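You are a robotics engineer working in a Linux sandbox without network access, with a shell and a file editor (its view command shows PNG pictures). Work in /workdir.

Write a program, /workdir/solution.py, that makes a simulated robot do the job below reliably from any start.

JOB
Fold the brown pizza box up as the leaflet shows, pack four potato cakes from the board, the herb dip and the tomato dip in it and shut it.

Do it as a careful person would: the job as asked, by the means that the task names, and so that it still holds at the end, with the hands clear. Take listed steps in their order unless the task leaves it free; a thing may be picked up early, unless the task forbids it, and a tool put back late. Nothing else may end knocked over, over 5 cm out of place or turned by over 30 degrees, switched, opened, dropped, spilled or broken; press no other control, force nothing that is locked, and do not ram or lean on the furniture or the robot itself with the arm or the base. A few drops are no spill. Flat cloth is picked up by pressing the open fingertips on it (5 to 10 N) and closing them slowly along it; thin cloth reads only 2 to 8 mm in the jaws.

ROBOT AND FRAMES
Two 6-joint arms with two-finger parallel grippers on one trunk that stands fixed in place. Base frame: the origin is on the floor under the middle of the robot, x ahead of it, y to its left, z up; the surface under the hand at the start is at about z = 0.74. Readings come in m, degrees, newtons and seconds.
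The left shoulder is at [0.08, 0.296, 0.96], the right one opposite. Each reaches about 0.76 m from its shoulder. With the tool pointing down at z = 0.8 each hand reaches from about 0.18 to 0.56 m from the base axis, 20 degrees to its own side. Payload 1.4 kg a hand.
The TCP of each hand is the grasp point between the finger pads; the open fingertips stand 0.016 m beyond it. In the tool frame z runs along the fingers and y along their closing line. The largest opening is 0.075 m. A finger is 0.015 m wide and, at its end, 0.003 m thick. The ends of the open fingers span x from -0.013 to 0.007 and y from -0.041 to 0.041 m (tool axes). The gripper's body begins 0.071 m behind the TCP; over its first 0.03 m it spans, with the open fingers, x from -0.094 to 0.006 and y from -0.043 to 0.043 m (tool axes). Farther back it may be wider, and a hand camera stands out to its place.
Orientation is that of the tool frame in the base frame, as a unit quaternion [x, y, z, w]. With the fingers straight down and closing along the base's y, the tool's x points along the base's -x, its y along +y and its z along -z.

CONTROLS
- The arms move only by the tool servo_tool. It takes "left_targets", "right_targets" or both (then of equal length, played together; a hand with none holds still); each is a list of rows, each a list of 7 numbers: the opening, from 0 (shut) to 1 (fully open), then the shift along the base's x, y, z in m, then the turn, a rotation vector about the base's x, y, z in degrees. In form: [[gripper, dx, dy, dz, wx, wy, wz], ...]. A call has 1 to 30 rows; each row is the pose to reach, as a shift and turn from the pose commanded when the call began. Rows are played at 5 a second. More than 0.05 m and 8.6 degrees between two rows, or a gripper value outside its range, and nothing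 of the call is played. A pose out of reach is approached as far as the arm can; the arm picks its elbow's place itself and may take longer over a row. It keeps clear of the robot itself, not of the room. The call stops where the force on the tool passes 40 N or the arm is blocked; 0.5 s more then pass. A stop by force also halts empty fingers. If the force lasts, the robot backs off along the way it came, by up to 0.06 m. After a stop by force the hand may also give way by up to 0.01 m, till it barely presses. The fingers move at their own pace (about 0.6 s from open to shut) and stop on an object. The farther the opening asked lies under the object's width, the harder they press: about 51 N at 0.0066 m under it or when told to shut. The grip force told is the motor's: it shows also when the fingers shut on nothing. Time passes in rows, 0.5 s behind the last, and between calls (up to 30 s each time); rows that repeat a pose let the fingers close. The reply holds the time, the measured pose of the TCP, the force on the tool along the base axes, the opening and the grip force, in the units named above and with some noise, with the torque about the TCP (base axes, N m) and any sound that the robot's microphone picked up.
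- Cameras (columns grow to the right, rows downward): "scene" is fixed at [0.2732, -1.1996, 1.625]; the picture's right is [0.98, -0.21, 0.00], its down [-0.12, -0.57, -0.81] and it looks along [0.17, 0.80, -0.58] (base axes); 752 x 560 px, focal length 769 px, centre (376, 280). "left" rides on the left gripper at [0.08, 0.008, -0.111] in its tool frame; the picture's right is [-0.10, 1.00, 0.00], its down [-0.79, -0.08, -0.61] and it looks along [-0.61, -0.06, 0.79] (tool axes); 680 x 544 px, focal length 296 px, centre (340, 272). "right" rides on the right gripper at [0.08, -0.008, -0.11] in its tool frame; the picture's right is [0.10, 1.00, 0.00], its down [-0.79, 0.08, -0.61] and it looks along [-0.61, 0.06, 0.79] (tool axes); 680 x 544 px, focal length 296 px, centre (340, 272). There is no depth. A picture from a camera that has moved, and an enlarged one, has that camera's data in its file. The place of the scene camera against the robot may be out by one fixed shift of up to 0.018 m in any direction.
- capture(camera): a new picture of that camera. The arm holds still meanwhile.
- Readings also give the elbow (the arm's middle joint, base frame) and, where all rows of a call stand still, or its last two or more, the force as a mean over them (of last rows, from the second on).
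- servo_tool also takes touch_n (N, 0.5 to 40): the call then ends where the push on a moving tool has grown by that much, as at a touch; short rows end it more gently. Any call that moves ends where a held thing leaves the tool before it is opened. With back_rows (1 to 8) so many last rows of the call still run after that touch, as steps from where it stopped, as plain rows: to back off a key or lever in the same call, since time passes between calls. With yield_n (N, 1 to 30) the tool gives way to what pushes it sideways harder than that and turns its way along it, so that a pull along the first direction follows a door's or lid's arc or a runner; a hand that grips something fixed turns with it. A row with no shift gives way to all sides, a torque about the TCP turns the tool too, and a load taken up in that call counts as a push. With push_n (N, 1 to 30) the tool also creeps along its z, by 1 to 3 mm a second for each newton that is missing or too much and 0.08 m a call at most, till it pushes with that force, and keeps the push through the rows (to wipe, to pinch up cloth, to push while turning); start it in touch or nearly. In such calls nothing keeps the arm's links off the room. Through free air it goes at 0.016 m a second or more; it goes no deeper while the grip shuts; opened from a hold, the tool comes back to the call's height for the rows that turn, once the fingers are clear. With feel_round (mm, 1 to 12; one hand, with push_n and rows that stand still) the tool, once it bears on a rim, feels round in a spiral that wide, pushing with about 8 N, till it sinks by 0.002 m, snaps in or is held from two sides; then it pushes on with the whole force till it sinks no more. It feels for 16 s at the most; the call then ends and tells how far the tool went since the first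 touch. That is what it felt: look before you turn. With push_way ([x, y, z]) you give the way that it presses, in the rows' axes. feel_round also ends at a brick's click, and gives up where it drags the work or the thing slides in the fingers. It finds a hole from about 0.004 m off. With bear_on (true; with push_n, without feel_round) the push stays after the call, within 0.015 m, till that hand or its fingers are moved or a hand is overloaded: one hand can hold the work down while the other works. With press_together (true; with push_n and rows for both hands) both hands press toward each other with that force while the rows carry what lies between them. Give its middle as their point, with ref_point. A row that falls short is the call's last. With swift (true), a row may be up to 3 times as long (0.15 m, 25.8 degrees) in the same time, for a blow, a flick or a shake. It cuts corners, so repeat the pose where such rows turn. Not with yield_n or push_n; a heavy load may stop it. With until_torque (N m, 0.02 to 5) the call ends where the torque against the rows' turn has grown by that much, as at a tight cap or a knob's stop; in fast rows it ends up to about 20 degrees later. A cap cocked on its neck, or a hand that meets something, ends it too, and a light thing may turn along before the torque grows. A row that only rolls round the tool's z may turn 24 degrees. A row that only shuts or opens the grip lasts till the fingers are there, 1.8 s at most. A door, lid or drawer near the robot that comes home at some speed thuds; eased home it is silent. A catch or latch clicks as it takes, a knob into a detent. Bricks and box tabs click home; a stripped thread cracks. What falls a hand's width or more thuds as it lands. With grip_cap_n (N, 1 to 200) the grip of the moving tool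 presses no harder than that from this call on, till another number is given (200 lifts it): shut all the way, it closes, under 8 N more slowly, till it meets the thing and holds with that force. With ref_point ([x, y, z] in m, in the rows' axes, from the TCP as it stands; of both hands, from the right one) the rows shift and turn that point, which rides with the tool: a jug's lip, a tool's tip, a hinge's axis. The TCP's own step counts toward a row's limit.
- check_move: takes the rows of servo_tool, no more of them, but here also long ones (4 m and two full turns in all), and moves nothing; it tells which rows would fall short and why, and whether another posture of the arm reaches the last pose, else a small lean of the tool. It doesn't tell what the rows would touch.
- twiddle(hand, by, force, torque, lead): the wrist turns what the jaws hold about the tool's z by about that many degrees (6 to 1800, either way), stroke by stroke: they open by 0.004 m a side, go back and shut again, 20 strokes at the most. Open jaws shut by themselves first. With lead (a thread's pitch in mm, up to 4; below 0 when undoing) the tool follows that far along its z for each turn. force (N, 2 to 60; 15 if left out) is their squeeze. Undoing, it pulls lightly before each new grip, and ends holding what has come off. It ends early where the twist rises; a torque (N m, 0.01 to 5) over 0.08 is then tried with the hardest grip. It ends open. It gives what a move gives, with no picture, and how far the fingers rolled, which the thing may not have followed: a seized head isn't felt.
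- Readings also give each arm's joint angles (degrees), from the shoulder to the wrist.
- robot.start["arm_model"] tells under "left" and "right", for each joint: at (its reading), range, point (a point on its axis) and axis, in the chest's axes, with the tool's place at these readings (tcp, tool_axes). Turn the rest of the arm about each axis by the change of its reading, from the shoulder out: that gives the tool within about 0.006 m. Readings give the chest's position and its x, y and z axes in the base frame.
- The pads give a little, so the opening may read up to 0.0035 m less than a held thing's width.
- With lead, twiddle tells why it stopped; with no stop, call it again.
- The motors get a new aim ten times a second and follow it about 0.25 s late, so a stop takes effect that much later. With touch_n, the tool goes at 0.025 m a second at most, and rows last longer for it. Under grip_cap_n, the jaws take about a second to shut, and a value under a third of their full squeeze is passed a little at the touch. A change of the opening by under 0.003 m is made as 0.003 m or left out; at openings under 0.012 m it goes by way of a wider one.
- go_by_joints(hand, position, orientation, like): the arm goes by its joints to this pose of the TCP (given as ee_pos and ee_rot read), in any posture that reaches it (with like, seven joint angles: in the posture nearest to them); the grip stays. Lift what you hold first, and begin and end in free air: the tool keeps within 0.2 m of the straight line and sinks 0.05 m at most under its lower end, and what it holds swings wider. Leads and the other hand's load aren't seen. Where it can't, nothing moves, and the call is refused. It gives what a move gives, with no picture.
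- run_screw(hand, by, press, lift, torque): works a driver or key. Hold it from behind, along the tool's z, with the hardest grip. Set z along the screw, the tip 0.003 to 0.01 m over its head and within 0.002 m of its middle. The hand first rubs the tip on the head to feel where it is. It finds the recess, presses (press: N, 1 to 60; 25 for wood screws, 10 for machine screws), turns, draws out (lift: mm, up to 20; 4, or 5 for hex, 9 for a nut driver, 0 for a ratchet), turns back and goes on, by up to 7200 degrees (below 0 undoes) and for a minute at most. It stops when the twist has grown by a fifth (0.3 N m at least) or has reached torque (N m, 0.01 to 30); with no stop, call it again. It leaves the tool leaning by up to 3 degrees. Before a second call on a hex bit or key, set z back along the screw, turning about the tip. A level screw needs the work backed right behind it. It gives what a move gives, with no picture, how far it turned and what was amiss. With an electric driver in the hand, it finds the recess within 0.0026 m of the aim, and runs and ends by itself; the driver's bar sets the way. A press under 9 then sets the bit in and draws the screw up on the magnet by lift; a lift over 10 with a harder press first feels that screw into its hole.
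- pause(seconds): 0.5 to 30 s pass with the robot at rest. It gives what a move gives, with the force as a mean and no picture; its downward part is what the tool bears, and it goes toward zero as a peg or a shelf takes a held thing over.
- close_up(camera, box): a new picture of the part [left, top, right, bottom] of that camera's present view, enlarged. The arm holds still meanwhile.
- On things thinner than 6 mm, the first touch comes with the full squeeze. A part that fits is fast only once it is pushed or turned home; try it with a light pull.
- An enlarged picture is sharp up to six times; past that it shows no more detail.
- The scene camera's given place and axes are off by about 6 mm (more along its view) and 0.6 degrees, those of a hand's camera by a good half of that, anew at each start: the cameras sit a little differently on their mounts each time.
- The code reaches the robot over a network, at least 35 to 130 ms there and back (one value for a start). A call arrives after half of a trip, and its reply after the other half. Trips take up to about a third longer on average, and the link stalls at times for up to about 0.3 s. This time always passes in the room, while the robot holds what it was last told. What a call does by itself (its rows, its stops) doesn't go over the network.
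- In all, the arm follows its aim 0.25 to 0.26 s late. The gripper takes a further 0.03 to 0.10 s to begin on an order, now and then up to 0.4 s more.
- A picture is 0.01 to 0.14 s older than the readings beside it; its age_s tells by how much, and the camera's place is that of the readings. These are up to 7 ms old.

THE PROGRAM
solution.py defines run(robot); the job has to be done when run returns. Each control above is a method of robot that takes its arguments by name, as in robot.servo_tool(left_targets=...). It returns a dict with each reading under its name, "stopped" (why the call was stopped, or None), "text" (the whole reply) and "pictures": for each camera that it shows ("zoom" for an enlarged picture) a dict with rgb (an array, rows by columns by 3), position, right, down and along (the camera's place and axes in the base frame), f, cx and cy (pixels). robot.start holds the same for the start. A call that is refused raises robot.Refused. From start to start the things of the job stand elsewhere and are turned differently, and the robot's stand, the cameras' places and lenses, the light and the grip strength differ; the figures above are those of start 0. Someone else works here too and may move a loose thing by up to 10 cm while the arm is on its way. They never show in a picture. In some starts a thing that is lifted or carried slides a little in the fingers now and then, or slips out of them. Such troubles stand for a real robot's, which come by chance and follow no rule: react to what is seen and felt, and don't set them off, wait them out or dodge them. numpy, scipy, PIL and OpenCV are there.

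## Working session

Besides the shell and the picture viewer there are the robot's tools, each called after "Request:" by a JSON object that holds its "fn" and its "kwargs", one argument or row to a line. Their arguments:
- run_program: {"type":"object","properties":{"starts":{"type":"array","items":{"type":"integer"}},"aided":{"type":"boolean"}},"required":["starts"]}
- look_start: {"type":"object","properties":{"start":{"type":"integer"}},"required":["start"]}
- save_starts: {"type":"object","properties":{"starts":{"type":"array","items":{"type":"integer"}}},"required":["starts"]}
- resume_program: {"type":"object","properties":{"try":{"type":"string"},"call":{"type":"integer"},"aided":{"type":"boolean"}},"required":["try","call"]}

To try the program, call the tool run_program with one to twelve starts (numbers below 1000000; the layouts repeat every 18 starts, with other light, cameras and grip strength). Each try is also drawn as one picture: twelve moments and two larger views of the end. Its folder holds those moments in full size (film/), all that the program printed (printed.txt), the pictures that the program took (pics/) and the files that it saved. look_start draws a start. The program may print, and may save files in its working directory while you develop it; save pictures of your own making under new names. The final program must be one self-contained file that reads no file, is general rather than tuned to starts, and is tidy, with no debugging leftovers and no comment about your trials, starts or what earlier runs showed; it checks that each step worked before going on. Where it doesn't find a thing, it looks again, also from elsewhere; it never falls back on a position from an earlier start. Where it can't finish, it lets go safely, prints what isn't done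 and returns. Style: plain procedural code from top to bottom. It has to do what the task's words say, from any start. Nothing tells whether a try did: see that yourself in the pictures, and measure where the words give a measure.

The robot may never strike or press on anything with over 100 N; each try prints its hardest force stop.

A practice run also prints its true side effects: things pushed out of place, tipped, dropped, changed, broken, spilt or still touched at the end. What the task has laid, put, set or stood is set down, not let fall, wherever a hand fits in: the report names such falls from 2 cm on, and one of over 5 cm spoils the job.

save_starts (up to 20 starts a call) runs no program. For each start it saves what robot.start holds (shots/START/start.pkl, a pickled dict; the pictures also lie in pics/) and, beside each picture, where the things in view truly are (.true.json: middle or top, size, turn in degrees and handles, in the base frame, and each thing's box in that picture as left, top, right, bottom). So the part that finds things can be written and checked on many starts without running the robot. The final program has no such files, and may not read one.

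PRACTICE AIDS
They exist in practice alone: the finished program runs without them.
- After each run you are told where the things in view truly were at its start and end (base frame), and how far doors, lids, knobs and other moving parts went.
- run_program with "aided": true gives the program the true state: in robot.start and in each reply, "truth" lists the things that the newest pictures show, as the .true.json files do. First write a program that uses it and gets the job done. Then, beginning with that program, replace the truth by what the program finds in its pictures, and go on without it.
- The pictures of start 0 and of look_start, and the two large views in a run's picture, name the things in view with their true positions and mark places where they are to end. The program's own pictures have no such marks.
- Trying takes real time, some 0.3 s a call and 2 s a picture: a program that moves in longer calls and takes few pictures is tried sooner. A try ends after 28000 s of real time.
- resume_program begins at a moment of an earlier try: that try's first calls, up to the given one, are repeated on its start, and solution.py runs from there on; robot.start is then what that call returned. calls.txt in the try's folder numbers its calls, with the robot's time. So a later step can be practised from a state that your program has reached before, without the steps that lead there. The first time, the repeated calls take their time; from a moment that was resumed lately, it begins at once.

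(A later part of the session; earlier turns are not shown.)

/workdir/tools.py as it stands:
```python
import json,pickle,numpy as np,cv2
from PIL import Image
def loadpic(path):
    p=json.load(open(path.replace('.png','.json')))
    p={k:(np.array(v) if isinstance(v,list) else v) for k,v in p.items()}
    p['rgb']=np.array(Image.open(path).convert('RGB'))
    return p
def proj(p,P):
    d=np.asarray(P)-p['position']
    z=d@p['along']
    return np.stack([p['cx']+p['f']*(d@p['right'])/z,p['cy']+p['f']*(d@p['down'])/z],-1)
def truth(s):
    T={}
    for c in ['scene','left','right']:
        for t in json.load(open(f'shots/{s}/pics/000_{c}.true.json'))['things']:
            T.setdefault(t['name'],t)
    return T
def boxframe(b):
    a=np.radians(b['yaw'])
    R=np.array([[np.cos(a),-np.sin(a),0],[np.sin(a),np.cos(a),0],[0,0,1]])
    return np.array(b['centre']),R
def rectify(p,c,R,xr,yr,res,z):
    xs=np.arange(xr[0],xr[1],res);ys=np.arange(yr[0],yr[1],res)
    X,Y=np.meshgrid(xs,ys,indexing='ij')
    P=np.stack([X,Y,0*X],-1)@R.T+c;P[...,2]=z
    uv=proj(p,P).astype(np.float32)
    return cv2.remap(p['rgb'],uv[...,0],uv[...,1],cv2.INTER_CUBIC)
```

View /workdir/v/s.png

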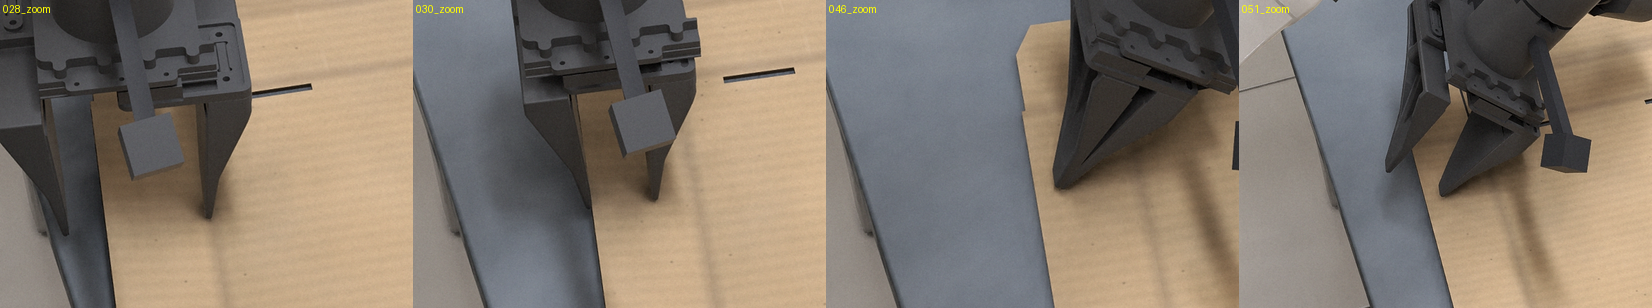

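```bash
cd /workdir; ls; wc -l lib.py vis.py tools.py; cat lib.py
```

```text
a1.py
a2.py
a3.py
a4.py
a5.py
cal0.pkl
cal3.pkl
e1.py
e2.py
e3.py
e4.py
e5.py
e6.py
e7.py
last.sh
lib.py
mk.sh
pics
runs
sheet.py
shots
solution.py
start0
tools.py
v
vis.py
  206 lib.py
   99 vis.py
   27 tools.py
  332 total
import numpy as np, json
from scipy.spatial.transform import Rotation as Rot
from PIL import Image
np.set_printoptions(precision=4,suppress=True,linewidth=200)
S={}
def unit(v):
    v=np.asarray(v,float);return v/np.linalg.norm(v)
def rot(axis,deg): return Rot.from_rotvec(unit(axis)*np.radians(deg)).as_matrix()
def init(robot):
    S['robot']=robot;S['r']=robot.start;S['n']=0
    for h in('left','right'):
        S[h]=dict(p=np.array(robot.start[h+'_ee_pos']),R=Rot.from_quat(robot.start[h+'_ee_rot']).as_matrix(),g=min(1,robot.start[h+'_gripper_width']/0.075))
def meas(h):
    r=S['r'];return np.array(r[h+'_ee_pos']),Rot.from_quat(r[h+'_ee_rot']).as_matrix()
def force(h): return np.array(S['r'][h+'_wrist_force'])
def tool(z,x):
    z=unit(z);x=np.asarray(x,float);x=unit(x-z*(x@z));return np.column_stack([x,np.cross(z,x),z])
def seg(a,b,step,turn,nmin=1):
    w=Rot.from_matrix(b[1]@a[1].T).as_rotvec()
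    n=max(nmin,int(np.ceil(np.linalg.norm(b[0]-a[0])/step)),int(np.ceil(np.degrees(np.linalg.norm(w))/turn)))
    return [(a[0]+(b[0]-a[0])*k/n,Rot.from_rotvec(w*k/n).as_matrix()@a[1],a[2]+(b[2]-a[2])*k/n) for k in range(1,n+1)]
def play(paths,**kw):
    n=max(len(v) for v in paths.values())
    paths={h:v+[v[-1]]*(n-len(v)) for h,v in paths.items()}
    for i in range(0,n,30):
        a={}
        for h,v in paths.items():
            c=S[h]
            a[h+'_targets']=[[float(np.clip(g,0,1)),*map(float,p-c['p']),*map(float,np.degrees(Rot.from_matrix(R@c['R'].T).as_rotvec()))] for p,R,g in v[i:i+30]]
        if S.get('check'):
            t=S['robot'].check_move(**a)['text']
            if 'short' in t: print('CHECK',t[:300])
        r=S['r']=S['robot'].servo_tool(**a,**kw)
        extra=[l for l in r['text'].split('\n') if not any(k in l.split(':')[0] for k in('clock','_ee_','_force','mean force','_torque','_width','_joint angles','_elbow','joints allow','chest','stops so far'))]
        if extra: print('EXTRA',extra)
        for h,v in paths.items():
            p,R,g=v[i:i+30][-1];S[h]=dict(p=np.array(p),R=R,g=g)
        if r['stopped']:
            print('STOP',r['stopped'])
            for h in paths:
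                S[h]['p'],S[h]['R']=meas(h)
            return r
    return r
def cur(h): c=S[h];return (c['p'],c['R'],c['g'])
def path(h,ways,step=0.04,turn=8,nmin=1):
    a=cur(h);out=[]
    for w in ways:
        b=(a[0] if w[0] is None else np.array(w[0],float),a[1] if len(w)<2 or w[1] is None else w[1],a[2] if len(w)<3 or w[2] is None else w[2])
        out+=seg(a,b,step,turn,nmin);a=b
    return out
def move(h,p=None,R=None,g=None,step=0.04,turn=8,nmin=1,**kw):
    return play({h:path(h,[(p,R,g)],step,turn,nmin)},**kw)
def show(h,tag=''):
    p,R=meas(h);c=S[h]
    print(f"{tag:10s}{h[0]} t={S['r']['clock']} p",p,'err',(p-c['p'])*1000,'rot',np.degrees(Rot.from_matrix(R@c['R'].T).as_rotvec()).round(1),'F',force(h),'w',S['r'][h+'_gripper_width'],S['r'][h+'_finger_force'])
def proj(p,P):
    d=np.asarray(P)-p['position'];z=d@p['along']
    return np.stack([p['cx']+p['f']*(d@p['right'])/z,p['cy']+p['f']*(d@p['down'])/z],-1)
def zoom(P,size):
    p=S['robot'].start['pictures']['scene'] if 'scene' in S['robot'].start['pictures'] else None
    if p is None:
        if 'scene' not in S: S['scene']=S['robot'].capture(camera='scene')['pictures']['scene']
        p=S['scene']
    u,v=proj(p,P);w=size/2*p['f']/((np.asarray(P)-p['position'])@p['along']);hh=w*560/752
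    u=np.clip(u,w,752-w);v=np.clip(v,hh,560-hh)
    r=S['robot'].close_up(camera='scene',box=[int(u-w),int(v-hh),int(u+w),int(v+hh)])
    note(r);return r
TR={}
def note(r):
    for t in r.get('truth') or []: TR[t['name'].replace('brown pizza box ','')]=t
def angles(r=None):
    r=r or S['r'];note(r)
    b=TR['brown pizza box']
    return f"{[round(x*1000) for x in b['centre']]} {b['yaw']:.0f} t{b['tilt']:.0f} "+' '.join(f"{''.join(w[0] for w in t['name'].split()[3:])}={t['now']:.0f}" for t in sorted(r['truth'],key=lambda t:t['name']) if abs(t.get('now',0))>0.6)
def boxframe():
    b=TR['brown pizza box'];return np.array([*b['centre'][:2],0.74]),rot([0,0,1],b['yaw'])
JJ=[0,1,3,4,5,6]
def model(h):
    if h+'M' not in S:
        m=S['robot'].start['arm_model'][h] if 'arm_model' in S['robot'].start else MODEL[h]
        S[h+'M']=dict(at=np.array(m['at'])[JJ],pt=np.array(m['point'])[JJ]+[0,0,0.96],ax=np.array([unit(m['axis'][j]) for j in JJ]),
            rng=np.array(m['range'])[JJ],tcp=np.array(m['tcp'])+[0,0,0.96],R=Rot.from_matrix(np.array(m['tool_axes']).T).as_matrix())
    return S[h+'M']
def rodr(a,t):
    K=np.array([[0,-a[2],a[1]],[a[2],0,-a[0]],[-a[1],a[0],0]]);return np.eye(3)+np.sin(t)*K+(1-np.cos(t))*K@K
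def fk(h,q,jac=False):
    m=model(h);R=np.eye(3);t=np.zeros(3);ax=[];pt=[]
    for j in range(6):
        ax.append(R@m['ax'][j]);pt.append(R@m['pt'][j]+t)
        Q=rodr(m['ax'][j],np.radians(q[j]-m['at'][j]))
        t=t+R@(m['pt'][j]-Q@m['pt'][j]);R=R@Q
    p=R@m['tcp']+t;Rt=R@m['R']
    if not jac: return p,Rt
    ax=np.array(ax);pt=np.array(pt)
    return p,Rt,np.vstack([np.cross(ax,p-pt).T,ax.T]),pt
def ik(h,p,R,q0,it=30):
    q=np.array(q0,float);m=model(h)
    for _ in range(it):
        pp,RR,J,_=fk(h,q,True)
        e=np.r_[p-pp,Rot.from_matrix(R@RR.T).as_rotvec()*0.2];J[3:]*=0.2
        if np.abs(e).max()<2e-5: break
        dq=np.degrees(np.linalg.solve(J.T@J+1e-5*np.eye(6),J.T@e))
        q=np.clip(q+dq*min(1,25/np.abs(dq).max()),m['rng'][:,0],m['rng'][:,1])
    return q,np.linalg.norm(e)
def joints(h): return np.array(S['r'][h+'_joint angles'])[JJ]
DB=np.array([0.35,1.2,0.9,0.75,0.75,0.75])
def jinit(h):
    if h+'q' not in S:
        q=ik(h,*meas(h),joints(h))[0];S[h+'q']=q;S[h+'s']=np.zeros(6)
def qmeas(h): return ik(h,*meas(h),joints(h))[0]
def jplay(qs,**kw):
    """qs: hand -> list of (q,g); friction is fed forward"""
    paths={}
    for h,v in qs.items():
        out=[]
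        for q,g in v:
            d=q-S[h+'q'];S[h+'s']=np.clip(S[h+'s']+d/0.08,-1,1);S[h+'q']=q
            out.append((*fk(h,q+S[h+'s']*DB),g))
        paths[h]=out
    n=max(len(v) for v in paths.values());paths={h:v+[v[-1]]*(n-len(v)) for h,v in paths.items()}
    fin={h:[] for h in paths};last={h:cur(h) for h in paths}
    for k in range(n):
        m=max(len(seg(last[h],paths[h][k],0.048,8.3)) for h in paths)
        for h in paths:
            fin[h]+=seg(last[h],paths[h][k],0.048,8.3,m);last[h]=paths[h][k]
    return play(fin,**kw)
def jline(h,q,g=None,deg=5):
    jinit(h);q0=S[h+'q'];n=max(1,int(np.ceil(np.abs(q-q0).max()/deg)));g0=S[h]['g'];g=g0 if g is None else g
    return [(q0+(q-q0)*k/n,g0+(g-g0)*k/n) for k in range(1,n+1)]+[(q,g)]
KP=np.array([80,80,80,10,10,10.])*np.pi/180
OFF={'left':np.zeros(6),'right':np.zeros(6)}
UP=np.array([0,0,1.])
def true(h): return fk(h,qmeas(h)+OFF[h])
def aim(h):
    jinit(h)
    if h+'a' not in S: S[h+'a']=dict(zip('pR',fk(h,S[h+'q']+OFF[h])),g=S[h]['g'],F=np.zeros(3))
    return S[h+'a']
def tip(g,side=0,x=0): return np.array([x,side*g*0.0375,0.016])
def way(at=None,R=None,g=None,F=None,ref=None,n=1,step=0.025,turn=5): return dict(at=at,R=R,g=g,F=F,ref=ref,n=n,step=step,turn=turn)
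def plan(h,ways):
    a=dict(aim(h));q=S[h+'q']+OFF[h];out=[]
    for w in ways:
        R=a['R'] if w['R'] is None else w['R'];g=a['g'] if w['g'] is None else w['g'];F=a['F'] if w['F'] is None else np.array(w['F'],float)
        rf=w['ref'] if callable(w['ref']) else (lambda g_,w=w: tip(0) if w['ref'] is None else np.array(w['ref']))
        p0=a['p']+a['R']@rf(a['g']);p1=p0 if w['at'] is None else np.array(w['at'],float)
        v=seg((p0,a['R'],a['g']),(p1,R,g),w['step'],w['turn'],w['n'])
        for k,(p,Rk,gk) in enumerate(v):
            p=p-Rk@rf(gk);Fk=a['F']+(F-a['F'])*(k+1)/len(v)
            q,e=ik(h,p,Rk,q)
            if e>0.002: print('IK short',h,round(e,4),q.round(0))
            J=fk(h,q,True)[2];out.append((q-OFF[h],gk,J.T@np.r_[Fk,np.cross(Rk@rf(gk),Fk)]/KP))
        a=dict(p=p,R=R,g=g,F=F)
    S[h+'a']=a;return out
def jplay(qs,**kw):
    paths={}
    for h,v in qs.items():
        out=[]
        for q,g,*f in v:
            d=q-S[h+'q'];S[h+'s']=np.clip(S[h+'s']+d/0.08,-1,1);S[h+'q']=q
            S[h+'qc']=q+S[h+'s']*DB+(f[0] if f else 0)
            out.append((*fk(h,S[h+'qc']),g))
        paths[h]=out
    n=max(len(v) for v in paths.values());paths={h:v+[v[-1]]*(n-len(v)) for h,v in paths.items()}
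    fin={h:[] for h in paths};last={h:cur(h) for h in paths}
    for k in range(n):
        m=max(len(seg(last[h],paths[h][k],0.048,8.3)) for h in paths)
        for h in paths:
            fin[h]+=seg(last[h],paths[h][k],0.048,8.3,m);last[h]=paths[h][k]
    return play(fin,**kw)
def go(left=None,right=None,**kw):
    return jplay({h:plan(h,w if isinstance(w,list) else [w]) for h,w in(('left',left),('right',right)) if w is not None},**kw)
def rep(h,tag='',ref=None):
    c,B=S['frame'] if 'frame' in S else boxframe();p,R=true(h);a=aim(h);ref=tip(0) if ref is None else ref
    q=qmeas(h)
    print(f"{tag:8s}{h[0]} tip",(B.T@(p+R@ref-c)*1000).round(1),'err',(B.T@(p+R@ref-a['p']-a['R']@ref)*1000).round(1),'rot',(B.T@np.degrees(Rot.from_matrix(R@a['R'].T).as_rotvec())).round(1),'F',(B.T@force(h)).round(1),'w',S['r'][h+'_gripper_width'],'|',angles())
CAL={3:([-.29,-.27,1.12,-1.48,.53,.62],[-.2,.02,.15,-1.31,-.73,-.38]),0:([-.42,.21,.03,1.19,1.13,1.71],[.84,-.31,.59,-1.23,.13,-3.47])}
def usecal(s): OFF['left'],OFF['right']=map(np.array,CAL[s])
def lean(d,deg): return unit(d)*np.sin(np.radians(deg))-UP*np.cos(np.radians(deg))
def tooly(z,y):
    z=unit(z);y=np.asarray(y,float);y=unit(y-z*(y@z));return np.column_stack([np.cross(y,z),y,z])
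def sag(h,q):
    p,R,J,pt=fk(h,q,True);m=p+R@[-.04,0,-.09];ax=J[3:].T
    return np.array([0,-.1,-.1,-.45*9.81*1.3,-1.0*9.81*.7,0])*np.r_[1,1,1,[ax[j]@np.cross(m-pt[j],-UP) for j in(3,4,5)]]
def jplay(qs,**kw):
    paths={}
    for h,v in qs.items():
        out=[]
        for q,g,*f in v:
            d=q-S[h+'q'];S[h+'s']=np.clip(S[h+'s']+d/0.08,-1,1);S[h+'q']=q
            S[h+'qc']=q+S[h+'s']*DB+(f[0] if f else 0)+sag(h,q)
            out.append((*fk(h,S[h+'qc']),g))
        paths[h]=out
    n=max(len(v) for v in paths.values());paths={h:v+[v[-1]]*(n-len(v)) for h,v in paths.items()}
    fin={h:[] for h in paths};last={h:cur(h) for h in paths}
    for k in range(n):
        m=max(len(seg(last[h],paths[h][k],0.048,8.3)) for h in paths)
        for h in paths:
            fin[h]+=seg(last[h],paths[h][k],0.048,8.3,m);last[h]=paths[h][k]
    return play(fin,**kw)
def settle(*hands):
    qs={}
    for h in hands:
        q=S[h+'q'];e=q-qmeas(h);same=np.sign(e)==np.sign(S[h+'s'])
        S[h+'s']=np.where(abs(e)>0.15,np.sign(e),S[h+'s'])
        qs[h]=[(q,S[h]['g'],np.where(same,e,0))]*2
    return jplay(qs)
```

```bash
cd /workdir; cat vis.py; cat e6.py; cat tools.py
```

```text
import numpy as np, cv2
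from scipy.spatial.transform import Rotation as Rot
from scipy.ndimage import map_coordinates
from lib import rodr,unit,rot
def mirror(half): return half+[(-x,y) for x,y in half[::-1]]
def flip(o): return [(-x,y) for x,y in o[::-1]]
SIDE=[(.0965,-.0985),(.1476,-.0985),(.1476,.0995),(.0965,.0995)]
EARF=[(.100,-.1585),(.136,-.1585),(.146,-.139),(.146,-.098),(.100,-.098)]
EARB=[(x,-y) for x,y in EARF[::-1]]
WING=[(.092,.161),(.1003,.1627),(.108,.168),(.120,.182),(.135,.208),(.135,.324),(.092,.341)]
PANELS={
 'base':(None,(0,0),(0,0),mirror([(.0965,-.1015),(.0965,.1015)])),
 'rs':('base',(.0965,0),(1,0),SIDE),'ls':('base',(-.0965,0),(-1,0),flip(SIDE)),
 'rfe':('rs',(0,-.0982),(0,-1),EARF),'lfe':('ls',(0,-.0982),(0,-1),flip(EARF)),
 'rbe':('rs',(0,.0982),(0,1),EARB),'lbe':('ls',(0,.0982),(0,1),flip(EARB)),
 'fw':('base',(0,-.1015),(0,-1),mirror([(.098,-.1525),(.098,-.1015)])),
 'wt':('fw',(0,-.1525),(0,-1),mirror([(.0945,-.1594),(.0945,-.1525)])),
 'iw':('wt',(0,-.1594),(0,-1),mirror([(.0915,-.2096),(.0945,-.1594)])),
 'bw':('base',(0,.1015),(0,1),mirror([(.0965,.1015),(.0965,.155)])),
 'lid':('bw',(0,.155),(0,1),mirror([(.092,.155),(.092,.347)])),
 'rw':('lid',(.092,0),(1,0),WING),'lw':('lid',(-.092,0),(-1,0),flip(WING)),
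 'flap':('lid',(0,.347),(0,1),mirror([(.087,.347),(.075,.390)])),
}
NAMES=list(PANELS);HALF=.0015
def frames(ang):
    F={'base':(np.eye(3),np.array([0,0,HALF]))}
    for n,(par,piv,out,_) in PANELS.items():
        if par:
            Q=rodr(np.array([out[1],-out[0],0.]),np.radians(ang.get(n,0)));p=np.array([*piv,0.]);R,t=F[par]
            F[n]=(R@Q,t+R@(p-Q@p))
    return F
def samples(step=.005):
    out=[]
    for i,(n,(_,_,_,o)) in enumerate(PANELS.items()):
        o=np.array(o)
        for a,b in zip(o,np.roll(o,-1,0)):
            L=np.linalg.norm(b-a);t=(b-a)/L;k=int((L-.004)/step)+1
            if L<.008: continue
            for s in (np.arange(k)-(k-1)/2)*step+L/2:
                if n=='iw' and abs(t[0])>.9 and a[1]<-.2 and .032<abs((a+t*s)[0])<.074: continue
                out.append([i,*(a+t*s),0,*t,0,t[1],-t[0],0])
    out=np.array(out);return out[:,0].astype(int),out[:,1:4],out[:,4:7],out[:,7:10]
SI,SP,ST,SN=samples()
def camof(p): return np.column_stack([p['right'],p['down'],p['along']]),np.array(p['position'])
def pix(p,Pc): return np.stack([p['cx']+p['f']*Pc[...,0]/Pc[...,2],p['cy']+p['f']*Pc[...,1]/Pc[...,2]],-1)
def incam(F,Rcb,tcb):
    R=np.array([Rcb@F[n][0] for n in NAMES]);t=np.array([Rcb@F[n][1]+tcb for n in NAMES]);return R,t
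def silhouette(p,R,t):
    m=np.zeros(p['rgb'].shape[:2],np.uint8)
    for i,n in enumerate(NAMES):
        V=np.array([(x,y,z) for x,y in PANELS[n][3] for z in(-HALF,HALF)])@R[i].T+t[i]
        V[:,2]=np.maximum(V[:,2],.02)
        cv2.fillConvexPoly(m,cv2.convexHull(np.round((pix(p,V)-.5)*16).astype(np.int32)),1,shift=4)
    return m
def balance(p,sil):
    a=p['rgb'][sil>0].astype(float);a=a[(a.sum(1)>300)&(a.max(1)<250)]
    if len(a)<200: return np.ones(3)
    t=(a[:,0]-a[:,2])/a.sum(1);m=np.median(a[abs(t-np.percentile(t,80))<.02],0)
    g=np.array([200,168,128])/m;return g/g.mean()
def prep(p,sil):
    if 'warm' not in p:
        a=cv2.GaussianBlur(p['rgb'].astype(np.float32),(0,0),.8)*balance(p,sil).astype(np.float32)
        p['warm']=a[...,0]-a[...,2];p['lum']=a.sum(-1)/3;p['tint']=p['warm']/(3*p['lum']+30)
    return p
def at(img,uv): return map_coordinates(img,[uv[...,1]-.5,uv[...,0]-.5],order=1,mode='nearest')
def edges(p,R,t,reach,hide=None):
    sil=silhouette(p,R,t);prep(p,sil);H,W=p['lum'].shape
    C=np.einsum('nij,nj->ni',R[SI],SP)+t[SI];Z=R[SI][:,:,2];T=np.einsum('nij,nj->ni',R[SI],ST);N=np.einsum('nij,nj->ni',R[SI],SN)
    face=-np.sign((Z*C).sum(1))*HALF
    C=C+Z*face[:,None];ok=C[:,2]>.04;C[~ok,2]=1
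    uv=pix(p,C);d=pix(p,C+T*1e-4)-uv;d/=np.linalg.norm(d,axis=1,keepdims=True)
    n=np.stack([d[:,1],-d[:,0]],1);n*=np.sign(((pix(p,C+N*1e-4)-uv)*n).sum(1))[:,None]
    mm=p['f']/C[:,2]*1e-3
    for k in(2+2.5*mm,3+5*mm): ok&=at(sil,uv+n*k[:,None])==0
    ok&=(uv>6).all(1)&(uv[:,0]<W-6)&(uv[:,1]<H-6)
    if hide is not None: ok&=at(hide,uv)==0
    i=np.nonzero(ok)[0];s=np.arange(-reach-4,reach+4.1,.5)
    Q=uv[i,None]+n[i,None]*s[None,:,None]
    w=at(p['warm'],Q);ti=at(p['tint'],Q);lu=at(p['lum'],Q)
    g=w[:,6:-10]-w[:,10:-6]
    good=(ti[:,:-16]>.09)&(ti[:,16:]<.09)&(ti[:,:-16]-ti[:,16:]>.04)&(lu[:,16:]>.42*lu[:,:-16])
    sc=np.where(good,g,0)/(1+(s[8:-8]/reach)**2)
    sc[:,[0,-1]]=0
    k=sc.argmax(1);r=np.arange(len(i));k=np.clip(k,1,g.shape[1]-2)
    a,b,c=g[r,k-1],g[r,k],g[r,k+1]
    off=s[8:-8][k]+.5*np.clip(.5*(a-c)/np.minimum(a-2*b+c,-1e-6),-1,1)
    keep=sc[r,k]>6
    j=i[keep]
    return dict(i=j,P=SP[j]+np.outer(face[j],[0,0,1]),n=n[j],uv=uv[j]+n[j]*off[keep,None],tried=len(i))
def resid(p,R,t,e):
    k=SI[e['i']];return ((pix(p,np.einsum('nij,nj->ni',R[k],e['P'])+t[k])-e['uv'])*e['n']).sum(1)
def draw(p,R,t,e=None,sc=1):
    im=cv2.resize(p['rgb'],None,fx=sc,fy=sc,interpolation=cv2.INTER_CUBIC)
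    for i,n in enumerate(NAMES):
        V=np.array([(x,y,HALF) for x,y in PANELS[n][3]])@R[i].T+t[i]
        if V[:,2].min()>.02: cv2.polylines(im,[np.round((pix(p,V)*sc-.5)*16).astype(np.int32)],True,(0,0,255),1,cv2.LINE_AA,4)
    if e is not None:
        for u in e['uv']: cv2.circle(im,tuple(np.round((u*sc-.5)*16).astype(int)),16,(255,0,0),-1,cv2.LINE_AA,4)
    return im
def run(robot):
    init(robot);usecal(3);note(robot.start);c,B=S['frame']=boxframe()
    W=lambda x,y,z: c+B@np.array([x,y,z]);X,Y=B[:,0],B[:,1]
    h='right';y=-0.04
    inn=lambda g:tip(g,-1);out=lambda g:tip(g,1)
    R=tooly(lean(-X,1),X)
    G=lambda:S['r'][h+'_gripper_width']/.075
    def rp(t):
        g=G();p,Rt=true(h);note(S['r']);c2,B2=boxframe()
        print(f'{t:7s}',(B2.T@(p+Rt@inn(g)-c2)*1000).round(0),(B2.T@(p+Rt@out(g)-c2)*1000).round(0),'tilt',np.degrees(np.arcsin(Rt[:,2]@X)).round(0),S['r'][h+'_finger_force'],'F',(B.T@force(h)).round(0),angles())
    go(right=[way(W(0.08,y,0.08),R,1,ref=inn),way(W(0.08,y,0.012),ref=inn),way(n=2)])
    go(right=[way(W(0.08,y,0.002),ref=inn,n=2),way(F=-15*UP,ref=tip(0),n=3)])
    for k,a in enumerate((14,22,25,25,25)):
        go(right=way(g=0.3 if k else .6,n=5),grip_cap_n=12);rp('close');g=G()
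        p=aim(h)['p']+aim(h)['R']@inn(g)
        go(right=[way(p,rot(-Y,a)@R,0,ref=inn(g),turn=2),way(n=2)]);rp(f'rot{a}')
        g=min(1,G()+0.25)
        go(right=[way(g=g,n=1),way(n=2),way(W(0.085,y,0.002),R,ref=inn(g)),way(n=2)]);rp('back')
        if TR['right side']['now']>50: break
    zoom(W(0.1,y,0.02),0.2)
    go(right=[way(W(0.092,y,0.004),R,0,F=-3*UP,ref=inn,n=10),way(n=4)]);rp('shut');zoom(W(0.1,y,0.02),0.2)
    for a in(0,15,30,45):
        go(right=[way(g=0,n=1),way(n=5)])
        go(right=[way(W(0.0965,y,0.004),rot(-Y,a)@R,F=[0,0,0],turn=3),way(n=2)]);rp(f'over{a}')
        if a==45: zoom(W(0.1,y,0.02),0.2)
        go(right=[way(W(0.0965,y,0.008),rot(-Y,a*.5-10)@R,g=0.6,turn=3,n=4),way(n=2)]);rp(f'free')
    go(right=[way(W(0.08,y,0.1),F=[0,0,0],ref=inn,n=3),way(n=2)]);rp('up')
    S['r']=robot.pause(seconds=30);rp('wait');zoom(W(0.1,y,0.02),0.3)
import json,pickle,numpy as np,cv2
from PIL import Image
def loadpic(path):
    p=json.load(open(path.replace('.png','.json')))
    p={k:(np.array(v) if isinstance(v,list) else v) for k,v in p.items()}
    p['rgb']=np.array(Image.open(path).convert('RGB'))
    return p
def proj(p,P):
    d=np.asarray(P)-p['position']
    z=d@p['along']
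    return np.stack([p['cx']+p['f']*(d@p['right'])/z,p['cy']+p['f']*(d@p['down'])/z],-1)
def truth(s):
    T={}
    for c in ['scene','left','right']:
        for t in json.load(open(f'shots/{s}/pics/000_{c}.true.json'))['things']:
            T.setdefault(t['name'],t)
    return T
def boxframe(b):
    a=np.radians(b['yaw'])
    R=np.array([[np.cos(a),-np.sin(a),0],[np.sin(a),np.cos(a),0],[0,0,1]])
    return np.array(b['centre']),R
def rectify(p,c,R,xr,yr,res,z):
    xs=np.arange(xr[0],xr[1],res);ys=np.arange(yr[0],yr[1],res)
    X,Y=np.meshgrid(xs,ys,indexing='ij')
    P=np.stack([X,Y,0*X],-1)@R.T+c;P[...,2]=z
    uv=proj(p,P).astype(np.float32)
    return cv2.remap(p['rgb'],uv[...,0],uv[...,1],cv2.INTER_CUBIC)
```

View /workdir/start0/pics/000_scene.png

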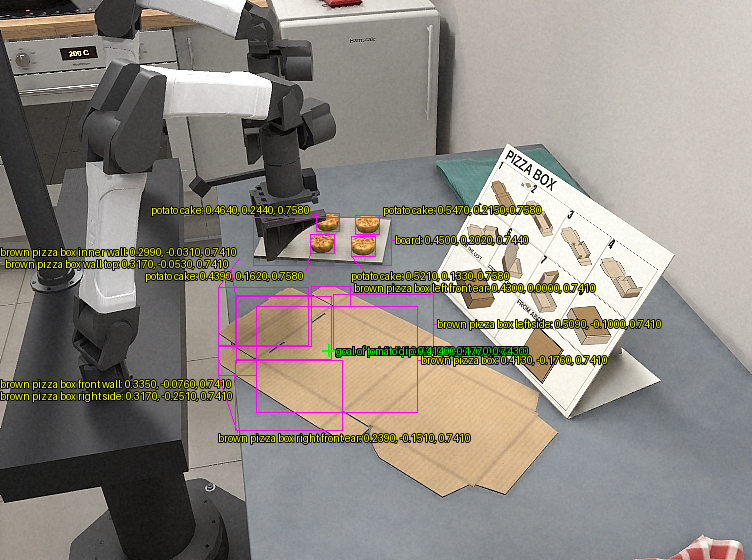

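```bash
cd /workdir; cat e7.py; ls runs; ls v | head -50; cat runs/013_start3/printed.txt; ls runs/013_start3 runs/013_start3/pics
```

```text
def run(robot):
    init(robot);usecal(3);note(robot.start);c,B=S['frame']=boxframe()
    W=lambda x,y,z: c+B@np.array([x,y,z]);X,Y=B[:,0],B[:,1]
    h='right';y=-0.04
    R=tooly(lean(-X,1.5),X)
    def rp(t):
        q=qmeas(h);print(f'{t:8s}','cmd-meas',(S[h+'qc']-q).round(2),'s',S[h+'s'].round(1),'des-meas',(S[h+'q']-q).round(2))
    go(right=[way(W(0.1,y,0.08),R,1),way(W(0.1,y,0.02))]);rp('hover')
    go(right=way(n=5));rp('hold')
    settle(h);rp('settle')
    go(right=way(n=5));rp('hold')
    settle(h);rp('settle')
    for d in([0.02,0,0],[0,0.02,0],[0,0,0.02],[-0.02,0,0],[0,-0.02,0],[0,0,-0.02]):
        go(right=way(aim(h)['p']+aim(h)['R']@tip(0)+d,n=5));rp(str(d.index(max(d,key=abs))))
    S['r']=robot.pause(seconds=5);rp('pause')
    p,R_=fk(h,S[h+'q']+[3,-3,3,3,3,3])
    S['r']=r=robot.go_by_joints(hand=h,position=p.tolist(),orientation=Rot.from_matrix(R_).as_quat().tolist());print(r['text'][-200:],r['clock'],S[h+'q']+[3,-3,3,3,3,3]-qmeas(h))
    q0=qmeas(h)
    for k in range(3):
        S['r']=r=robot.servo_tool(right_targets=[[1,0,0,0,0,0,0]]*2);print(qmeas(h)-q0)
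002_start8
003_start7
004_start4
005_start4
006_start4
006_start5
007_start0
007_start3
008_start3
009_start3
010_start3
011_start3
012_start3
013_start3
rect.png
s.png
scenes0.png
scenes1.png
scenes2.png
close   [ 85. -38.   0.] [144. -37.  -2.] tilt -2.0 11.7 F [ 2. -2. 19.] [455, -193, 741] 170 t0 
rot14   [ 85. -38.   0.] [142. -38.  13.] tilt 12.0 7.7 F [ 5.  1. 16.] [455, -193, 741] 170 t0 rs=17
back    [ 86. -39.   0.] [160. -39.  -1.] tilt -1.0 0.1 F [-0. -2. 11.] [455, -193, 741] 170 t0 rs=1
close   [ 98. -40.   0.] [144. -41.  -1.] tilt -2.0 8.6 F [ 0. -0. 11.] [454, -192, 742] 171 t0 rs=2
rot22   [ 96. -40.   1.] [140. -41.  18.] tilt 21.0 9.0 F [ 5.  2. 17.] [454, -192, 741] 171 t0 rs=24
back    [ 97. -30.   0.] [162. -31.   2.] tilt 1.0 0.1 F [ 0. -1. 14.] [454, -192, 742] 170 t0 rs=4
close   [ 97. -32.   1.] [144. -34.   0.] tilt -1.0 13.5 F [-1. -1. 11.] [452, -191, 742] 171 t0 rs=4
rot25   [ 95. -33.   1.] [138. -34.  21.] tilt 25.0 11.2 F [ 7.  3. 15.] [452, -191, 741] 171 t0 rs=29
back    [ 96. -30.   0.] [161. -32.   2.] tilt 2.0 0.0 F [ 2. -1. 12.] [452, -191, 742] 171 t0 rs=7
close   [ 97. -31.   1.] [145. -32.   0.] tilt -0.0 14.5 F [ 0. -1. 13.] [451, -190, 742] 171 t0 rs=6
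rot25   [ 96. -30.   2.] [138. -32.  22.] tilt 26.0 11.3 F [ 6.  2. 15.] [451, -190, 741] 171 t0 rs=32
back    [ 96. -28.   0.] [161. -30.   2.] tilt 2.0 0.1 F [ 0. -2. 14.] [451, -190, 742] 171 t0 rs=8
close   [ 97. -28.   1.] [143. -29.   1.] tilt 0.0 12.5 F [ 1. -0. 13.] [449, -189, 742] 171 t0 rs=8
rot25   [ 95. -29.   2.] [137. -30.  22.] tilt 26.0 10.7 F [ 7.  4. 16.] [449, -189, 741] 171 t0 rs=34
back    [ 96. -27.   1.] [161. -29.   3.] tilt 2.0 0.0 F [ 2. -0. 12.] [450, -189, 741] 171 t0 rs=11
shut    [113. -27.   4.] [143. -27.   5.] tilt 1.0 8.5 F [4. 2. 5.] [485, -191, 742] 170 t0 rs=9
over0   [137. -29.   7.] [144. -29.   7.] tilt -0.0 0.2 F [-1. -1.  1.] [496, -193, 742] 170 t0 rs=6
free    [123. -30.  11.] [167. -28.   3.] tilt -11.0 0.0 F [-4. -3. -2.] [503, -197, 741] 168 t0 rs=10
over15  [140. -35.   8.] [140. -35.   8.] tilt 13.0 41.0 F [4. 2. 2.] [505, -196, 741] 169 t0 rs=7
free    [133. -36.   9.] [178. -35.   6.] tilt -3.0 0.1 F [-4. -2. -1.] [511, -205, 741] 168 t0 rs=10
over30  [140. -41.   9.] [140. -41.   9.] tilt 28.0 0.0 F [5. 3. 3.] [502, -200, 742] 170 t0 rs=6
free    [133. -43.   7.] [178. -42.  11.] tilt 5.0 0.1 F [-3. -2. -1.] [507, -211, 742] 169 t0 rs=8
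IK short right 0.0033 [ 23.  72.  52.  88.  70. -63.]
IK short right 0.0357 [ 23.  77.  45.  88.  69. -64.]
IK short right 0.0889 [ 23.  84.  31.  88.  68. -65.]
IK short right 0.0889 [ 23.  84.  31.  88.  68. -65.]
IK short right 0.0889 [ 23.  84.  31.  88.  68. -65.]
EXTRA ['right hand out of reach, approached as far as the arm can: row 13 (row 13: joint 4 at its end (1 is at the shoulder); short by 0.011 m and 1.0 degrees)']
over45  [131. -52.   3.] [131. -52.   3.] tilt 36.0 0.1 F [7. 4. 4.] [499, -206, 749] 171 t4 bw=1 rs=4
IK short right 0.0345 [ 23.  77.  45.  88.  69. -64.]
EXTRA ['right hand out of reach, approached as far as the arm can: row 2 (row 2: joint 4 at its end (1 is at the shoulder); short by 0.015 m and 3.0 degrees)']
free    [131. -54.   3.] [133. -54.   5.] tilt 40.0 0.0 F [-7. -3.  0.] [480, -206, 746] 176 t3 rs=4
EXTRA ['right hand out of reach, approached as far as the arm can: row 1 (row 1: joint 4 at its end (1 is at the shoulder); short by 0.021 m and 0.0 degrees)']
up      [124. -56.  -1.] [157. -60.  28.] tilt 40.0 0.1 F [-5. -3. -1.] [484, -210, 742] 175 t0 rs=4
wait    [125. -55.   0.] [158. -59.  29.] tilt 40.0 0.0 F [-3. -2. -0.] [485, -210, 741] 175 t0 rs=5
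runs/013_start3:
calls.txt
film
film.png
pics
printed.txt
solution.py

runs/013_start3/pics:
000_left.json
000_left.png
000_right.json
000_right.png
000_scene.json
000_scene.png
028_zoom.json
028_zoom.png
030_zoom.json
030_zoom.png
046_zoom.json
046_zoom.png
051_zoom.json
051_zoom.png
```

```bash
cd /workdir; python3 -c "
from PIL import Image
im=Image.open('shots/0/pics/000_scene.png');print(im.size)
im.crop((440,130,690,430)).resize((1000,1200),Image.LANCZOS).save('v/leaf.png')"; ls runs/002_start8/pics runs/003_start7/pics runs/004_start4/pics | head -60; cat shots/0/pics/000_scene.true.json | head -c 3500
```

```text
(752, 560)
runs/002_start8/pics:
000_left.json
000_left.png
000_right.json
000_right.png
000_scene.json
000_scene.png
001_zoom.json
001_zoom.png
002_zoom.json
002_zoom.png
003_zoom.json
003_zoom.png
004_zoom.json
004_zoom.png
005_zoom.json
005_zoom.png
006_zoom.json
006_zoom.png

runs/003_start7/pics:
000_left.json
000_left.png
000_right.json
000_right.png
000_scene.json
000_scene.png
001_zoom.json
001_zoom.png
002_zoom.json
002_zoom.png
003_zoom.json
003_zoom.png
004_zoom.json
004_zoom.png
005_zoom.json
005_zoom.png
006_zoom.json
006_zoom.png
007_zoom.json
007_zoom.png
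008_zoom.json
008_zoom.png
010_right.json
010_right.png

runs/004_start4/pics:
000_left.json
000_left.png
000_right.json
000_right.png
000_scene.json
000_scene.png
003_zoom.json
003_zoom.png
004_right.json
004_right.png
008_zoom.json
008_zoom.png
009_right.json
{"time_s": 0.0, "things": [{"name": "brown pizza box", "centre": [0.413, -0.176, 0.741], "size": [0.193, 0.203, 0.003], "yaw": -142.0, "tilt": 0, "foot_top_z": [0.74, 0.743], "box": [256, 306, 417, 412]}, {"name": "potato cake", "centre": [0.521, 0.133, 0.758], "size": [0.05, 0.05, 0.021], "yaw": -109.0, "tilt": 0, "foot_top_z": [0.748, 0.769], "box": [351, 236, 375, 256]}, {"name": "brown pizza box inside", "top": [0.414, -0.177, 0.743], "size": [0.166, 0.166], "yaw": -142.0}, {"name": "potato cake", "centre": [0.547, 0.215, 0.758], "size": [0.05, 0.05, 0.021], "yaw": -39.0, "tilt": 0, "foot_top_z": [0.748, 0.769], "box": [355, 215, 379, 234]}, {"name": "potato cake", "centre": [0.464, 0.244, 0.758], "size": [0.05, 0.05, 0.021], "yaw": 101.0, "tilt": 0, "foot_top_z": [0.748, 0.769], "box": [316, 213, 339, 231]}, {"name": "potato cake", "centre": [0.439, 0.162, 0.758], "size": [0.05, 0.05, 0.021], "yaw": 31.0, "tilt": 0, "foot_top_z": [0.748, 0.769], "box": [310, 234, 334, 253]}, {"name": "herb dip", "centre": [0.353, 0.19, 0.761], "size": [0.046, 0.046, 0.026], "yaw": 71.0, "tilt": 0, "foot_top_z": [0.748, 0.774]}, {"name": "tomato dip", "centre": [0.381, 0.272, 0.761], "size": [0.046, 0.046, 0.026], "yaw": 71.0, "tilt": 0, "foot_top_z": [0.748, 0.774]}, {"name": "brown pizza box front wall", "centre": [0.335, -0.076, 0.741], "moves": "turns", "axis": [0.79, 0.62, 0.0], "pivot": [0.35, -0.096, 0.741], "now": -0.0, "shut_open": [90.0, 0.0], "box": [236, 296, 331, 359]}, {"name": "brown pizza box wall top", "centre":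 [0.317, -0.053, 0.741], "moves": "turns", "axis": [0.79, 0.62, 0.0], "pivot": [0.319, -0.056, 0.741], "now": -0.0, "shut_open": [90.0, 0.0], "box": [235, 295, 311, 346]}, {"name": "brown pizza box inner wall", "centre": [0.299, -0.031, 0.741], "handles": [[0.289, -0.017, 0.741]], "moves": "turns", "axis": [0.79, 0.62, 0.0], "pivot": [0.315, -0.05, 0.741], "now": 0.0, "shut_open": [90.0, 0.0], "box": [218, 287, 308, 345]}, {"name": "brown pizza box right front ear", "centre": [0.239, -0.151, 0.741], "handles": [[0.228, -0.13, 0.741]], "moves": "turns", "axis": [0.79, 0.62, 0.0], "pivot": [0.256, -0.174, 0.741], "now": -0.0, "shut_open": [90.0, 0.0], "box": [218, 346, 256, 375]}, {"name": "board", "centre": [0.45, 0.202, 0.744], "size": [0.17, 0.27, 0.008], "yaw": 71.0, "tilt": 0, "foot_top_z": [0.74, 0.748], "box": [253, 217, 391, 265]}, {"name": "brown pizza box right side", "centre": [0.317, -0.251, 0.741], "moves": "turns", "axis": [-0.62, 0.79, 0.0], "pivot": [0.338, -0.235, 0.741], "now": 0.0, "shut_open": [90.0, 0.0], "box": [235, 360, 342, 430]}, {"name": "brown pizza box left front ear", "centre": [0.43, 0.0, 0.741], "handles": [[0.408, 0.012, 0.741]], "moves": "turns", "axis": [0.79, 0.62, 0.0], "pivot": [0.449, -0.022, 0.741], "now": -0.0, "shut_open": [90.0, 0.0], "box": [311, 286, 350, 306]}, {"name": "brown pizza box left side", "centre": [0.509, -0.1, 0.741], "moves": "turns", "axis": [0.62, -0.79, 0.0], "pivot": [0.489, -0.116, 0.741], "now": 0.0, "shut_open": [90.0, 0.0], "box": [333, 294, 433, 349]}]}
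```

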